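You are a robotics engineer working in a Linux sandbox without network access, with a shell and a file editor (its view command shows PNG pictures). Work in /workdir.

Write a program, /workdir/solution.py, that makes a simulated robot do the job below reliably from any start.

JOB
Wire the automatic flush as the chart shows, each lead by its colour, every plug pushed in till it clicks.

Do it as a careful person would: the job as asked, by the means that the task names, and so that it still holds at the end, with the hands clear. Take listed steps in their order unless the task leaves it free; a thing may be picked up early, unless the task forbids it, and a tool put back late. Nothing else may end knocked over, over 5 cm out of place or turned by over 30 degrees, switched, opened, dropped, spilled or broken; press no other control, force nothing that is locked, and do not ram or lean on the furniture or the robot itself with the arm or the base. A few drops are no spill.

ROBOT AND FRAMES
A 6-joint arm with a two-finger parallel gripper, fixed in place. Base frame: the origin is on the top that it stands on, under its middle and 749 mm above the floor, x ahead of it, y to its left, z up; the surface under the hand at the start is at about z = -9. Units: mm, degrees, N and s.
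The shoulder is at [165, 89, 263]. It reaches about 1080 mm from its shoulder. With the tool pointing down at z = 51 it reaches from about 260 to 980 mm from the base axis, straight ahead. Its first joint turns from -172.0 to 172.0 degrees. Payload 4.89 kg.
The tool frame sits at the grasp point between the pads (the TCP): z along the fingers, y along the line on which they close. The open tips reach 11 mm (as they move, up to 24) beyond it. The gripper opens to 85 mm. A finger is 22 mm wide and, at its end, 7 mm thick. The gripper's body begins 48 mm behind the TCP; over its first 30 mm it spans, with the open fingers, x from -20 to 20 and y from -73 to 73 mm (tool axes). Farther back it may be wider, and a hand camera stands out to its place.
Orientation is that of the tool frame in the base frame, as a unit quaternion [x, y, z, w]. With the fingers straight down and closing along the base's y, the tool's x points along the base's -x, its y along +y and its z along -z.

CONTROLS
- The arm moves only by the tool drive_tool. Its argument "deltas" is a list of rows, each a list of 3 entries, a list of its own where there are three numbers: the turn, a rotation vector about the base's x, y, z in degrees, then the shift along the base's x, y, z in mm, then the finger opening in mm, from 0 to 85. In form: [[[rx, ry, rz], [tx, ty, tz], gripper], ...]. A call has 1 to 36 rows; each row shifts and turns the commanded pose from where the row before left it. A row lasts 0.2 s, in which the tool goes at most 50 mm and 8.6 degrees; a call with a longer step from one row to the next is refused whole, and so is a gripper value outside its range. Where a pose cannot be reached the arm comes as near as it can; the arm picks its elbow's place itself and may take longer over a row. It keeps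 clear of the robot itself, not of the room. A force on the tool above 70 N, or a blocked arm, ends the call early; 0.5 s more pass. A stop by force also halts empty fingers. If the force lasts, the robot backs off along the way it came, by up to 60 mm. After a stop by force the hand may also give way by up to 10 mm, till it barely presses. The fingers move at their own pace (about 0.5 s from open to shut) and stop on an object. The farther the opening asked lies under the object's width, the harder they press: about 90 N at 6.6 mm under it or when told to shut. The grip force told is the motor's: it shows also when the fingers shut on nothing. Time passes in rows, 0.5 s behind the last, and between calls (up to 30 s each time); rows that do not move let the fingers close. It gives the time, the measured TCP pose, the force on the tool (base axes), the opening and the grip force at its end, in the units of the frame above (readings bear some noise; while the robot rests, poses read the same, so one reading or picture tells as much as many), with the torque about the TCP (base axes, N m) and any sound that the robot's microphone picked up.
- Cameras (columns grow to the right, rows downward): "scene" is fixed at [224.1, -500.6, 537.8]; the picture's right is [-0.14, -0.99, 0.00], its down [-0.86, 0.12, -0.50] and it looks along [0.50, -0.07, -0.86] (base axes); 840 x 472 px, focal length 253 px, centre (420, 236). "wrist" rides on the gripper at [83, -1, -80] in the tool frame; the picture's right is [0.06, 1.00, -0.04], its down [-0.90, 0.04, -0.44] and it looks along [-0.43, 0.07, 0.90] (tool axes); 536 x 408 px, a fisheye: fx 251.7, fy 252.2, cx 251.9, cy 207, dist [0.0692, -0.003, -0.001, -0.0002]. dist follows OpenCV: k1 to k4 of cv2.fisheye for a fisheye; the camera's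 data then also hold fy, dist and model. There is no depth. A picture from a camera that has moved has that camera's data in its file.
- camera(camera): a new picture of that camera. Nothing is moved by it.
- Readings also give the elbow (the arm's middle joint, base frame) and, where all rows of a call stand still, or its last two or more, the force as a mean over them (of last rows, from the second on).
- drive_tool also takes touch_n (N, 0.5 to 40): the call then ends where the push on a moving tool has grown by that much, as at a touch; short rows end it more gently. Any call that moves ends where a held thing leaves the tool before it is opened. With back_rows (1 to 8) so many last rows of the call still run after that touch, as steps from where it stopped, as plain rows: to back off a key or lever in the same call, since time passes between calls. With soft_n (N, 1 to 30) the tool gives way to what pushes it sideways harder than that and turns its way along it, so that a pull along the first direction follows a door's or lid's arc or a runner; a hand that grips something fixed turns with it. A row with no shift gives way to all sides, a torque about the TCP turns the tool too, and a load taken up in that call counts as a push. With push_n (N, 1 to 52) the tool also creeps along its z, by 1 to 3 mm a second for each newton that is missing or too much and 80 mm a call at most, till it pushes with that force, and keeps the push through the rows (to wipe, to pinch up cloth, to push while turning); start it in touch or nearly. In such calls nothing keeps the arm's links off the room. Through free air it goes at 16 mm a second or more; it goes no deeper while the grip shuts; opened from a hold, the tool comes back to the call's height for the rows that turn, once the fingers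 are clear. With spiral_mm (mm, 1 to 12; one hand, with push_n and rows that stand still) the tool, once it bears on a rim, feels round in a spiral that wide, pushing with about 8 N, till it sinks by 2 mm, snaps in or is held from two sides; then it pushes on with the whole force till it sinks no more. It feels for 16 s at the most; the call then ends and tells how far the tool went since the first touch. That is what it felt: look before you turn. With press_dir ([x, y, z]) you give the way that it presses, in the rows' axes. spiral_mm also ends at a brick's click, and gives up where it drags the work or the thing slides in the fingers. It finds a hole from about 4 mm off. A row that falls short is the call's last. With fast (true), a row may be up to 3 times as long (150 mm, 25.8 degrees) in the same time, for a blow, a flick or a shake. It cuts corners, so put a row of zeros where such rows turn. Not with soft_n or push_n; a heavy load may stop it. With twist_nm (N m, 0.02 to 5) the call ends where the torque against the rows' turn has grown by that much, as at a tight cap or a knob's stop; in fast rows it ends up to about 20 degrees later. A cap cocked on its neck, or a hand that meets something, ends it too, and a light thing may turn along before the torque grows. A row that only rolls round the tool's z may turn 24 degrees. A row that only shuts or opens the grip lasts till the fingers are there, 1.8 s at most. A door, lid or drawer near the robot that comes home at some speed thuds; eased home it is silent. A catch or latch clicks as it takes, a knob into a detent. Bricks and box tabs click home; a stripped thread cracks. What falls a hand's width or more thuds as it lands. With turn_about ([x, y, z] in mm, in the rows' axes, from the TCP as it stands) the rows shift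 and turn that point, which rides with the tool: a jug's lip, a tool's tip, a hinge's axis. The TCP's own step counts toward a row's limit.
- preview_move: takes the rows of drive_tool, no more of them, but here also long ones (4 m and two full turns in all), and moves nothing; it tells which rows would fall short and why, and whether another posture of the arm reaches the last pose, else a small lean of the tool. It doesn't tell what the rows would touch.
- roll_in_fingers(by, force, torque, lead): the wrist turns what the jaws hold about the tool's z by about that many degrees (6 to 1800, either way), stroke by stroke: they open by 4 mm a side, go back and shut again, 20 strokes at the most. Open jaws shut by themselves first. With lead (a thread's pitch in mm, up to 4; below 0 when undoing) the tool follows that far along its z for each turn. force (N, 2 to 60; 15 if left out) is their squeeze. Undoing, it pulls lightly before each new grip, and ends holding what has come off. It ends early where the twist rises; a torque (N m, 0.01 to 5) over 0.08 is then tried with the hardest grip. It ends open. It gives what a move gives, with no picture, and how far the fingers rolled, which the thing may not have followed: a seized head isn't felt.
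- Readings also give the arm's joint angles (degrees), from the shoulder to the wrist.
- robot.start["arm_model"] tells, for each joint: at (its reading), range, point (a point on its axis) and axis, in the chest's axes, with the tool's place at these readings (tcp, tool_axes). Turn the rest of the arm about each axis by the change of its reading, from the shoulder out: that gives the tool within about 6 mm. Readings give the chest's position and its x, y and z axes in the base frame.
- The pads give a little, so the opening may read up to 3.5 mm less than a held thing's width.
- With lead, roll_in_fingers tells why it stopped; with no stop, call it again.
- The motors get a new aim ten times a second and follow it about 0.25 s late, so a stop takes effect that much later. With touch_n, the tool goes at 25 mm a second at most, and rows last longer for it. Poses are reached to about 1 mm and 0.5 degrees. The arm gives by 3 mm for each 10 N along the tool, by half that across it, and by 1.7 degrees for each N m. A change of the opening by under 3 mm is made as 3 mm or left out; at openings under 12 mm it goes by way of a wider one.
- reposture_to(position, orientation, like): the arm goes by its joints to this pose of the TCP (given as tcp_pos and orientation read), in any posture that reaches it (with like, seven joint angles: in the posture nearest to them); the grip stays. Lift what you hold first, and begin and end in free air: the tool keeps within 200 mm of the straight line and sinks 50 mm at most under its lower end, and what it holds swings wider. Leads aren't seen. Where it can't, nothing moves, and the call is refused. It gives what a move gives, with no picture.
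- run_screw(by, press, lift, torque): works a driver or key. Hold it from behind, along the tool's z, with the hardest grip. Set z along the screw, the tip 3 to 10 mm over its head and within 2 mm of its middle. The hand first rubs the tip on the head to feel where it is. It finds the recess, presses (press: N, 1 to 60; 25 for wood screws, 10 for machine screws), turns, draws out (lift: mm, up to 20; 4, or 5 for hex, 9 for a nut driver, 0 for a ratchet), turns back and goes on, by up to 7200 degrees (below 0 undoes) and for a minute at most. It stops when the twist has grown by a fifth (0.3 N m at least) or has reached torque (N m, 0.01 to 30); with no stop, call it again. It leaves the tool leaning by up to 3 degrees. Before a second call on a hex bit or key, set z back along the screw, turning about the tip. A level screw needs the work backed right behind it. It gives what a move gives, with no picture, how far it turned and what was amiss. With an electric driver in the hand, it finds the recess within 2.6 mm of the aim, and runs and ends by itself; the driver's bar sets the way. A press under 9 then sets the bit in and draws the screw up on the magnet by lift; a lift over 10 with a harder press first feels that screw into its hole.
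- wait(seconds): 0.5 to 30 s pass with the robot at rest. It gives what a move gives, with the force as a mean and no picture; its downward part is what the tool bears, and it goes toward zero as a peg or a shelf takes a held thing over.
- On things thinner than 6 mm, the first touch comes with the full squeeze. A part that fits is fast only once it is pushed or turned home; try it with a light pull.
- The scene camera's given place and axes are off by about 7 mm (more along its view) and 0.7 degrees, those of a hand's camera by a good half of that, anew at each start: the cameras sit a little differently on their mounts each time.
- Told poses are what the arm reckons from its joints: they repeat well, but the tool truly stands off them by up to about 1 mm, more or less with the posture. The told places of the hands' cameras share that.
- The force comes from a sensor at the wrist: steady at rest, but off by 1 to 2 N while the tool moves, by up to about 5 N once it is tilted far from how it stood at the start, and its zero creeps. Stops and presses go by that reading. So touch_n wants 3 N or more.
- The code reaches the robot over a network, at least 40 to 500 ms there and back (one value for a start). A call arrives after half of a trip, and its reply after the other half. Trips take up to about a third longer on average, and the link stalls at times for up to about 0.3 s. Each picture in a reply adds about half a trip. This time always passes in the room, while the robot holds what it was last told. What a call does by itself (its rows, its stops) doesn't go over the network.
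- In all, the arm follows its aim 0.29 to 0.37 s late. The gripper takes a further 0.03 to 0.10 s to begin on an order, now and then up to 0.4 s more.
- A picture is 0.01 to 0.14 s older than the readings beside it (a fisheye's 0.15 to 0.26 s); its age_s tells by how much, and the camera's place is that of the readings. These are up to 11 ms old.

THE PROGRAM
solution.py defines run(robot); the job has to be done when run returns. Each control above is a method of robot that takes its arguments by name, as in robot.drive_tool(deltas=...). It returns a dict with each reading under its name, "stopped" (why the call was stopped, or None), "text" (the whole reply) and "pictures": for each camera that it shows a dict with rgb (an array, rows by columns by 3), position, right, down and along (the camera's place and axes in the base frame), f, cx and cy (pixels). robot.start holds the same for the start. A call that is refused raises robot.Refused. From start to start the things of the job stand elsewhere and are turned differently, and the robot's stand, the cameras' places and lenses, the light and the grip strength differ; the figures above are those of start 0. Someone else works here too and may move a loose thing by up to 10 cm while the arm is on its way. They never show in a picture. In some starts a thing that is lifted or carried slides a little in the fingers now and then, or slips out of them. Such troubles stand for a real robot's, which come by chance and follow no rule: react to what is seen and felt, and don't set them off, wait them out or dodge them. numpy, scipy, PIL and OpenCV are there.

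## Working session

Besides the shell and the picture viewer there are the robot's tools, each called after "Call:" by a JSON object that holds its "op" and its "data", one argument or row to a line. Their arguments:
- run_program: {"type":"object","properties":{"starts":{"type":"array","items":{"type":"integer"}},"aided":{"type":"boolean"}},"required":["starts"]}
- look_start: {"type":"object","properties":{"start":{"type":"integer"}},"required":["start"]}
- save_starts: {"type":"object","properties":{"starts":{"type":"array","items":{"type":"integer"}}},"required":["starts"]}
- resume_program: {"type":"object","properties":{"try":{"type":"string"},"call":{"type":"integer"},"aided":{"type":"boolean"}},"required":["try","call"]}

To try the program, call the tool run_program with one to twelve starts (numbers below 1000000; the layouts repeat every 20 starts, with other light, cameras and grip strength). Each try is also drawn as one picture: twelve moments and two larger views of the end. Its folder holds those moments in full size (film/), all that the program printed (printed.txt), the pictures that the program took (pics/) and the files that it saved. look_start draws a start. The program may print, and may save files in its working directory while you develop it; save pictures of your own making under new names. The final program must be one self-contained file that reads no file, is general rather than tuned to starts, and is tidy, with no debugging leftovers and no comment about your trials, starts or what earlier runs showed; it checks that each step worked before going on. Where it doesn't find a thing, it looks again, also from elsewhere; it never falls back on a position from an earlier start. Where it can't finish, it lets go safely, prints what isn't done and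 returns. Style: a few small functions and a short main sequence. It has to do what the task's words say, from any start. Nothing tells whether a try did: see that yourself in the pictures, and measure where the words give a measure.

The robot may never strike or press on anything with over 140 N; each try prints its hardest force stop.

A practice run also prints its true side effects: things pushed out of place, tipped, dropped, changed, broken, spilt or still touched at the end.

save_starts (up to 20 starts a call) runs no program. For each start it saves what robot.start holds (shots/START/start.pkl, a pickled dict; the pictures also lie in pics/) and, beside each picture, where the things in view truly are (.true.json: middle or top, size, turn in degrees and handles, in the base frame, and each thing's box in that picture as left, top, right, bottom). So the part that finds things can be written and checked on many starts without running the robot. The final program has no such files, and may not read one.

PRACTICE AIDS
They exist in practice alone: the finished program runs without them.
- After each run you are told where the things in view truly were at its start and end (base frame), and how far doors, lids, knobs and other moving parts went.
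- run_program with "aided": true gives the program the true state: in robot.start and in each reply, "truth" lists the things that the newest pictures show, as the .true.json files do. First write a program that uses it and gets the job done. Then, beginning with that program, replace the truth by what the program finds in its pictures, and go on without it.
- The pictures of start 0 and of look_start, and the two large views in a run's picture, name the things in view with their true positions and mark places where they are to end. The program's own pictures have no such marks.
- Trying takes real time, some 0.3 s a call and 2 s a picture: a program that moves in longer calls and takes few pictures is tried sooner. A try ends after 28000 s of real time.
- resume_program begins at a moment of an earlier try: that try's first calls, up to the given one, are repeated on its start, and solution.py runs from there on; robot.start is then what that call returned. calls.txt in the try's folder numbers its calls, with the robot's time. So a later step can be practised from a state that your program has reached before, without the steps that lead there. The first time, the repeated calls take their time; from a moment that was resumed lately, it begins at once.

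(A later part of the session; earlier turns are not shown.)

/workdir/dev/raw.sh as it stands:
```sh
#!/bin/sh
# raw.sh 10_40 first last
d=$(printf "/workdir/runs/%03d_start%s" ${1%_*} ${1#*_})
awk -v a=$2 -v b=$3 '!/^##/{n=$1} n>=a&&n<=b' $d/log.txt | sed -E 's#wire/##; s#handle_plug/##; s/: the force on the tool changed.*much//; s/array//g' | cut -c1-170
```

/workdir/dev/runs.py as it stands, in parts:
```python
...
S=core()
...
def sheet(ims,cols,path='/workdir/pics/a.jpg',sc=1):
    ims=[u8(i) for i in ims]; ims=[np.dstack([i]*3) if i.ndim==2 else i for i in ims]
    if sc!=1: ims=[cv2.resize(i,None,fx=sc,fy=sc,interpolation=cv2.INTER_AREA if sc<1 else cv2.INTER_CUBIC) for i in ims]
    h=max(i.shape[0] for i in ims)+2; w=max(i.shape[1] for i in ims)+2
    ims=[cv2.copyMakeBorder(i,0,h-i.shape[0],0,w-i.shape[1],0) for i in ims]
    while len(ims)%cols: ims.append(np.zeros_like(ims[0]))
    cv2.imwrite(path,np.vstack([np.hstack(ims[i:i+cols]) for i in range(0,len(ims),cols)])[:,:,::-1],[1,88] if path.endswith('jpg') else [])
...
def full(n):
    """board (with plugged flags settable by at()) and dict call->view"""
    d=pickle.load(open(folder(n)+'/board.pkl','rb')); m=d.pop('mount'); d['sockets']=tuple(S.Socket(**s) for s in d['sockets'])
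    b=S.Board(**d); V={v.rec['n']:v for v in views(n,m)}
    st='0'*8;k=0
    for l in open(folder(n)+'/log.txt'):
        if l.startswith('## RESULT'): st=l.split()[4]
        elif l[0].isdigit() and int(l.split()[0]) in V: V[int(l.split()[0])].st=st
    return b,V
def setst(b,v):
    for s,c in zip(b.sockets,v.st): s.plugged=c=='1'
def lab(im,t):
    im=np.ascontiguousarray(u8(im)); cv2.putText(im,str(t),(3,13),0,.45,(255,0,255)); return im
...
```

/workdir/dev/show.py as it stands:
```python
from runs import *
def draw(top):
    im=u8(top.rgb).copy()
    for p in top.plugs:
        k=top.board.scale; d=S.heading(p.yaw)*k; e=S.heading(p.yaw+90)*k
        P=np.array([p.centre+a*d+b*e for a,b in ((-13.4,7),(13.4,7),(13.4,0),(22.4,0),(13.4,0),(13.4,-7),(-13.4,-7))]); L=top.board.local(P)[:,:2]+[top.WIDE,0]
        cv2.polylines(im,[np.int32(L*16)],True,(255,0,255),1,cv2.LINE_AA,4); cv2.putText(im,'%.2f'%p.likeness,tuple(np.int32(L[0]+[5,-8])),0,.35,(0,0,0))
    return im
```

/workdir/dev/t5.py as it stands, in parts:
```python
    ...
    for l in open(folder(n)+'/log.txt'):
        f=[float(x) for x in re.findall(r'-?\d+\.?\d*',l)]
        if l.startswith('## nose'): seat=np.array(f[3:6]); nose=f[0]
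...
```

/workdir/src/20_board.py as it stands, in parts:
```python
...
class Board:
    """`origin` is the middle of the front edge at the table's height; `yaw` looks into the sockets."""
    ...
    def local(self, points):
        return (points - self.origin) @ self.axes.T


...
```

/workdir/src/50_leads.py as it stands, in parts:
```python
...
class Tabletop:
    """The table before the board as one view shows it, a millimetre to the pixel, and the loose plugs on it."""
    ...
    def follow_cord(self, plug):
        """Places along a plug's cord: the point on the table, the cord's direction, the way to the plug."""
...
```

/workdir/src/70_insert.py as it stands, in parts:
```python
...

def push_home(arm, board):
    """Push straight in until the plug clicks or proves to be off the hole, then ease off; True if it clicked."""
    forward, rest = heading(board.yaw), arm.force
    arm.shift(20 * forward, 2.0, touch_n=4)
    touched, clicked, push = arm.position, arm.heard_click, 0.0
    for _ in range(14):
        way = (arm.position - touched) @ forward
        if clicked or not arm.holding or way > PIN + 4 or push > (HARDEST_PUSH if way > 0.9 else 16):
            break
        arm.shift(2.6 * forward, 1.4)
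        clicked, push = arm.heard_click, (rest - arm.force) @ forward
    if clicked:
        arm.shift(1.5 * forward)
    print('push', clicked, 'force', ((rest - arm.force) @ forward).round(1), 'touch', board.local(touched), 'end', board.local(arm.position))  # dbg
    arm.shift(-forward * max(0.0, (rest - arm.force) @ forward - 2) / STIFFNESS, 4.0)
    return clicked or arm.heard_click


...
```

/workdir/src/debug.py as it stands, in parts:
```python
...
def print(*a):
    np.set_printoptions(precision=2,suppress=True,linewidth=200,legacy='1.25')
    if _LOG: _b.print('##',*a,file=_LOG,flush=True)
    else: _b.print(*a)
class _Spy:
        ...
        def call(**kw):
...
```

```bash
cd /workdir; cat > dev/sm.py <<'E'
#!/usr/bin/env python
"""one line per round: sm.py 11_40 ... ; -q only shows rounds that are not plain successes"""
import sys,re,glob
q='-q' in sys.argv
names=[]
for a in sys.argv[1:]:
    if a=='-q': continue
    names+=[a] if '_' in a else [f"{a}_{d.split('start')[1]}" for d in sorted(glob.glob(f'/workdir/runs/{int(a):03d}_*'))]
for n in names:
    a,b=n.split('_',1); print('==',n); line='';k=0;odd=False;seat=[0,0,0]
    for l in open(f'/workdir/runs/{int(a):03d}_start{b}/log.txt'):
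        l=l.strip(); f=[float(x) for x in re.findall(r'-?\d+\.?\d*',l)]
        if not l.startswith('##'):
            if not l[:1].isdigit(): print(l); continue
            k=int(f[0]); who=l.split()[1]
            if 'take/grip' in who: line+=f' w{f[-1]}'
            if ('stopped' in l or 'reach' in l or 'heard' in l) and 'push_home' not in who and 'feel' not in who:
                line+=f" [{k} {who.split('/')[-2]} {re.sub(r'.* w ','',l).replace('stopped in row','').replace('the force on the tool changed by as much','touch')[:46]}]"; odd=True
        elif l.startswith('## plug'): line+=f'{k} '+re.sub(r"\.\d*|array|[()\[\]',]",'',l[8:]).replace('  ',' ')
        elif l.startswith('## nose'): seat=f[-3:]; line+=f" n{l.split()[2]}"
        elif l.startswith('## push'): line+=f" {'OK' if 'True' in l else 'miss'}({f[0]:.0f}N {f[1]-seat[0]:.1f},{f[3]-seat[2]:.1f} {f[2]:.1f}>{f[5]:.1f})"; odd|='False' in l
        elif l.startswith('## RESULT'):
            if not q or odd or 'False' in l: print(line,'' if 'True' in l else 'x')
            line='';odd=False
        elif not any(w in l for w in('seen [','Board(','mount','## [','table')): print(k,line,l[:200]); line=''
E
python dev/sm.py 11_40 11_41 11_43 11_45; python dev/sm.py -q 11_47 11_49 11_53 11_55
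```

```text
== 11_40
53 yellow -26 79 77 130 0 0 True 0 to 1 w13.5 n-1.25 OK(22N 0.2,-1.5 28.9>20.4) 
81 yellow -107 117 -3 113 0 0 False 0 to 2 w13.5 x
98 blue -59 155 99 130 0 0 True 0 to 5 w13.5 n-1.25 OK(26N 0.5,-1.0 28.5>20.4) 
125 yellow -197 156 35 129 0 0 True 0 to 2 w13.5 n-0.75 OK(57N 0.5,0.3 27.4>17.9) 
159 blue 62 266 110 130 0 0 True 0 to 6 w13.5 n-0.75 OK(22N 0.2,-1.0 30.1>20.6) 
186 red -166 231 -63 130 0 0 True 0 to 0 w13.5 n-0.25 OK(25N 0.1,-0.6 29.7>21.3) 
214 red -198 280 -95 130 0 0 True 0 to 3 w13.5 n-0.25 OK(30N 0.2,-1.0 29.2>21.3) 
246 green -143  196 -85 122 0 0 False 0 to 4 w13.2 x
263 green -141  249 -91 127 0 0 True 0 to 4 w13.5 n-0.5 OK(24N 0.2,-0.4 28.6>20.9) 
305 None None to 7 x
326 None None to 7 x
347 None None to 7 x
368 None None to 7 x
389 None None to 7 x
410 None None to 7 x
431 None None to 7 x
452 None None to 7 x
473 None None to 7 x
494 None None to 7 x
515 None None to 7 x
536 None None to 7 x
557 None None to 7 x
557  ## The wiring is not done: some plugs would not go in
== 11_41
53 green -124 119 -37 129 0 0 True 0 to 4 w13.3 n-2.75 OK(8N -0.5,-0.5 27.4>18.8) 
79 green -79 49 -51 129 25 0 False 0 to 7 w12.9 x
96 yellow 15 121 107 131 0 0 True 0 to 1 w13.3 n-0.25 OK(8N 0.0,-0.2 26.3>21.8) 
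120 yellow -34  18 8 120 25 0 False 0 to 2 w13.3 x
137 green -82 102 -49 130 0 0 True 0 to 7 w13.3 n-2.25 OK(10N -0.4,-0.7 24.4>19.5) 
163 blue 88 198 113 132 0 0 True 0 to 6 w13.3 n-1.0 OK(8N -0.1,-0.1 27.0>21.0) 
187 blue 96 147 67 131 0 0 False 0 to 5 w14.4 [194 lay_down 14.8  1: touch a] x
204 yellow 227 176 -81 130 0 0 True 0 to 2 w12.9 n-2.5 OK(19N -0.9,0.5 25.1>15.3) 
231 blue 99 151 67 132 0 0 False 0 to 5 w14.4 [238 lay_down 14.4  2: touch a] x
248 red -60 280 -85 132 0 0 True 0 to 3 w13.3 n-2.75 OK(12N -0.6,-0.2 22.8>19.4) 
274 blue 97 152 67 132 0 0 False 95 to 5 w3.1 x
291 red -69 133 -62 102 0 0 False 40 to 0 w3.1 [298 lay_down 3.1  4: touch a] x
309 red 104 19 -29 126 25 0 False 0 to 0 w12.9 x
 [321 look_from 30.0  6: the force on the tool passed its limi]326 red 127 178 -87 116 0 0 False 40 to 0 w95.0 x
343 red 279 168 -85 130 12 0 False 0 to 0 w95.0 x
360 red 167 271 -102 131 0 0 True 0 to 0 w95.0 n-1.75 OK(8N -0.4,0.2 25.3>20.4) 
384 blue 72 227 102 131 0 0 True 0 to 5 w95.0 n-0.5 OK(14N -0.2,0.4 27.4>20.8) 
415  ## gaps [-2.5, 0.5, None, 0.75, None, -0.25, 0.25, 2.0]
415  ## All eight plugs have clicked home.
== 11_43
53 green -144  73 -85 131 0 0 True 0 to 4 w13.1 n-1.5 OK(23N -0.6,-0.2 29.1>20.2) 
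81 green -48 76 -113 131 0 0 True 0 to 7 w13.1 n-0.5 OK(20N -0.1,-0.5 30.2>21.0) 
109 blue 101 103 116 125 0 0 False 0 to 6 w13.7 x
126 yellow 71 117 3 130 0 0 True 0 to 2 w13.1 n-1.75 OK(25N -0.1,-0.5 28.6>19.8) 
153 yellow -34 233 33 130 0 0 True 0 to 1 w13.1 n-1.25 OK(30N -0.4,-0.7 29.3>20.7) 
182 blue 119 149 116 131 0 0 True 0 to 6 w13.1 n0.25 OK(15N -0.3,-0.8 29.9>21.8) 
208 red -45 303 -63 131 0 0 True 0 to 3 w13.7 n-2.0 OK(21N -0.5,-0.8 27.6>19.4) 
234 red -54 240 -162 132 0 0 False 0 to 0 w13.1 x
251 red -9 220 -153 131 0 0 True 0 to 0 w13.1 n-0.25 OK(19N -0.4,0.1 29.6>21.1) 
277 blue 89 8 93 123 None to 5 x
283 blue 89 8 93 122 None to 5 x
289 blue 89 8 93 124 None to 5 x
295 blue 89 8 93 123 None to 5 x
301 blue 89 8 93 123 None to 5 x
307 blue 89 8 93 123 None to 5 x
313 blue 89 8 93 122 None to 5 x
319 blue 89 8 93 122 None to 5 x
325 blue 89 8 93 123 None to 5 x
331 blue 89 8 93 124 None to 5 x
337 blue 89 8 93 123 None to 5 x
343 blue 89 8 93 123 None to 5 x
349 blue 89 8 93 123 None to 5 x
349  ## The wiring is not done: some plugs would not go in
== 11_45
53 green -52 93 -107 131 0 0 True 0 to 4 w13.2 n0.0 OK(23N 0.1,0.1 31.0>21.6) 
81 yellow  2 117 63 131 0 0 True 0 to 2 w13.2 n-2.0 OK(24N 0.7,-0.3 28.1>19.4) 
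109 blue 131 40 109 123 0 14 False 0 to 5 w12.9 x
126 yellow -141 198 71 131 0 0 True 0 to 1 w13.2 n-1.75 OK(24N 0.7,-0.2 28.7>20.1) 
154 blue 143 126 111 131 0 0 True 0 to 5 w13.2 n-2.0 OK(43N 0.2,-0.6 28.7>19.8) 
184 red -197 232 -65 131 0 0 True 0 to 0 w13.2 n-0.75 OK(32N 0.4,-0.4 28.4>20.4) 
211 red -223 155 -84 131 0 0 True 0 to 3 w13.2 n-0.25 OK(25N 0.3,-0.3 29.2>20.9) 
238 green -62 189 -107 118 0 0 False 0 to 7 w13.2 x
255 green -27 153 -96 131 0 0 True 0 to 7 w13.2 n-0.75 OK(24N 0.5,0.2 29.8>20.7) 
292 blue 3 10 72 112 25 -7 False 175 to 6 [296 take 17.1  8: touch a] w0.9 x
309 blue 48 42 -1 127 0 0 False 100 to 6 [313 take 16.8  9: touch a] w1.2 x
332 None None to 6 x
344 None None to 6 x
356 None None to 6 x
368 None None to 6 x
380 None None to 6 x
392 None None to 6 x
404 None None to 6 x
416 None None to 6 x
428 None None to 6 x
440 None None to 6 x
452 None None to 6 x
452  ## The wiring is not done: some plugs would not go in
== 11_47
82 blue 206 18 50 123 25 -14 False 0 to 6 w0.0 x
121 green -6 56 -41 127 12 0 False 0 to 7 w13.7 x
138 blue 208 13 52 121 25 0 False 40 to 6 w2.0 [145 lay_down 2.0  {'out of reach, approached as far as the ] [146 lay_down 2.0  {'out of reach, approached as far as the ] [147 lay_down 2.0  {'out of reach, approached as far as the ] [151 let_go 23.2  {'out of reach, approached as far as the] x
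184 green -9 88 -3 128 0 0 False 0 to 7 w13.7 x
252 yellow  7 190 105 129 0 0 False 0 to 2 w2.0 x
291 yellow  7 185 120 128 0 0 False 0 to 1 w13.7 x
364  ## gaps [-6.5, 1.25, None, None, None, None, 0.75, 1.75]
364  ## All eight plugs have clicked home.
== 11_49
82 blue 137 35 100 131 12 14 False 0 to 6 w13.7 x
155 yellow -133 215 76 130 0 0 False 0 to 2 w14.0 x
265 green 3 64 -104 120 12 0 False 0 to 4 w14.4 x
341  ## gaps [-3.25, 0.75, None, None, None, None, 0.5, 1.25]
341  ## All eight plugs have clicked home.
== 11_53
96 blue 97 46 62 129 12 -7 False 0 to 5 w14.0 x
141 green -176  19 7 125 12 0 False 0 to 7 w14.0 x
273 red -66 213 -64 119 0 0 False 40 to 3 w1.8 x
290 red -72 122 -63 131 0 0 False 0 to 3 w14.3 x
368  ## gaps [-2.0, 1.0, None, None, None, None, 0.25, 1.5]
368  ## All eight plugs have clicked home.
== 11_55
111 blue 148 35 85 127 25 -3 False 70 to 6 w1.1 x
186 blue 131 19 81 124 25 -7 False 75 to 5 w1.1 x
261 blue -37 166 83 131 0 0 False 40 to 6 w0.4 x
306 blue 130 165 100 131 0 0 False 0 to 5 w13.1 x
357  ## gaps [-6.5, 1.0, None, None, None, None, 0.25, 1.75]
357  ## All eight plugs have clicked home.
```

```bash
cd /workdir && dev/raw.sh 11_41 314 323; grep '^321 ' runs/011_start41/log.txt | cut -c1-600; dev/raw.sh 11_40 136 151; cd dev; cat > tv.py <<'E'
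from show import *
# tv.py run:call[r] ...   r = raw picture
ims=[];C={}
for a in sys.argv[1:]:
    n,k=a.split(':'); 
    if n not in C: C[n]=full(n)
    b,V=C[n]; raw=k.endswith('r'); k=int(k.rstrip('r')); k=max(x for x in V if x<=k); v=V[k]; setst(b,v)
    if raw: ims.append(lab(cv2.resize(v.rgb,None,fx=1.0,fy=1.0),f'{n}:{k}'))
    else:
        t=S.Tabletop(v,b); im=draw(t); px=lambda p: tuple(np.int32(b.local(p)[:2]+[560,0]))
        for p in t.plugs:
            for q,_,_ in t.follow_cord(p): cv2.circle(im,px(q),0,(255,255,255))
        ims.append(lab(im[:408,120:1000],f'{n}:{k}'))
sheet(ims,3 if all(a.endswith('r') for a in sys.argv[1:]) else 2)
E
python tv.py 11_40:287 11_40:296 11_43:274 11_45:323 11_45:329 11_41:306
```

```text
314 take/grip/shift 585.2 [465.4, -332.7, 23.0] q7 67.3 F [1.03, 0.01, 0.0] w 12.9  
315 shift 586.8 [465.2, -332.7, 44.7] q7 67.3 F [-0.2, 0.3, -0.8] w 12.9  
316 lay_down/move 593.9 [441.1, -179.7, 44.8] q7 82.6 F [1.4, -2.9, 0.2] w 12.9  
317 lay_down/move 595.1 [441.2, -179.3, 35.1] q7 82.7 F [1.5, -4.0, 0.0] w 12.9  
318 lay_down/move 596.8 [441.1, -180.3, 25.1] q7 82.2 F [2.2, -5.6, 0.3] w 12.9  
319 let_go/grip/shift 598.9 [441.8, -181.2, 25.2] q7 82.2 F [0.0, -1.57, 0.86] w 21.1  
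320 let_go/shift 600.7 [441.2, -181.3, 134.9] q7 82.1 F [1.5, -8.7, -4.5] w 21.1  
## RESULT red False 01111011 600.7
321 overview/look_from/move 603.3 [468.5, -221.8, 195.0] q7 57.4 F [-14.5, -13.6, -13.9] w 30.0 stopped in row 6: the force on the tool passed its limit at  {'stops so fa
322 overview/look_from/shift 604.5 [472.2, -221.2, 198.9] q7 58.4 F [-3.34, -3.05, -2.49] w 21.8  {'stops so far': '1, the hardest at 95 N'}
323 PIC 46 overview/look_from/look
## seen [('red', 128.0, 178.0, -88, 1.2), ('blue', 73.0, 229.0, 105, 1.31)]
321 wire/overview/look_from/move 603.3 [468.5, -221.8, 195.0] q7 57.4 F [-14.5, -13.6, -13.9] w 30.0 stopped in row 6: the force on the tool passed its limit at  {'stops so far': '1, the hardest at 95 N'}
136 plug_in/insert/move 229.0 [611.8, -343.2, 60.2] q7 42.0 F [0.6, 0.1, 0.0] w 13.5  
137 plug_in/insert/move 230.0 [610.3, -343.4, 60.3] q7 41.9 F [0.2, -0.4, -0.2] w 13.5  
138 plug_in/insert/push_home/shift 232.3 [611.0, -354.0, 60.4] q7 41.3 F [1.2, -2.1, -0.6] w 13.5 stopped in row 8 a 
139 plug_in/insert/push_home/shift 233.5 [611.0, -354.0, 60.6] q7 41.3 F [-0.3, 4.0, 0.8] w 13.5  
140 plug_in/insert/push_home/shift 234.7 [611.2, -354.7, 60.5] q7 41.2 F [-2.3, 11.2, 2.2] w 13.5  
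141 plug_in/insert/push_home/shift 235.8 [611.3, -355.6, 60.4] q7 41.0 F [-2.6, 16.4, 3.0] w 13.5  
142 plug_in/insert/push_home/shift 237.0 [611.3, -356.1, 60.4] q7 40.8 F [-1.5, 22.0, 3.9] w 13.5  
143 plug_in/insert/push_home/shift 238.3 [611.1, -356.6, 60.6] q7 40.8 F [-4.2, 27.4, 5.6] w 13.5  
144 plug_in/insert/push_home/shift 239.5 [611.4, -357.2, 60.8] q7 40.6 F [-3.7, 32.9, 6.6] w 13.5  
145 plug_in/insert/push_home/shift 240.7 [611.6, -359.8, 59.7] q7 40.4 F [-2.5, 35.2, 5.5] w 13.5  
146 plug_in/insert/push_home/shift 241.9 [611.6, -359.9, 59.8] q7 40.4 F [-4.0, 42.5, 6.8] w 13.5  
147 plug_in/insert/push_home/shift 243.1 [611.6, -360.0, 59.8] q7 40.3 F [-7.2, 48.2, 8.2] w 13.5  
148 plug_in/insert/push_home/shift 244.2 [611.6, -360.2, 59.8] q7 40.1 F [-5.4, 54.2, 9.0] w 13.5  
149 plug_in/insert/push_home/shift 245.5 [611.7, -363.0, 58.5] q7 40.0 F [-5.2, 54.5, 6.7] w 13.2  {'heard': 'snap'}
150 plug_in/insert/push_home/shift 246.4 [612.0, -363.5, 58.0] q7 39.9 F [-5.3, 56.3, 7.1] w 13.2  
## push True force 56.9 touch [-69.74  27.4   69.92] end [-70.05  17.85  67.52]
151 plug_in/insert/push_home/shift 248.2 [611.7, -363.4, 57.0] q7 40.3 F [4.2, 4.5, -5.4] w 13.2  
```

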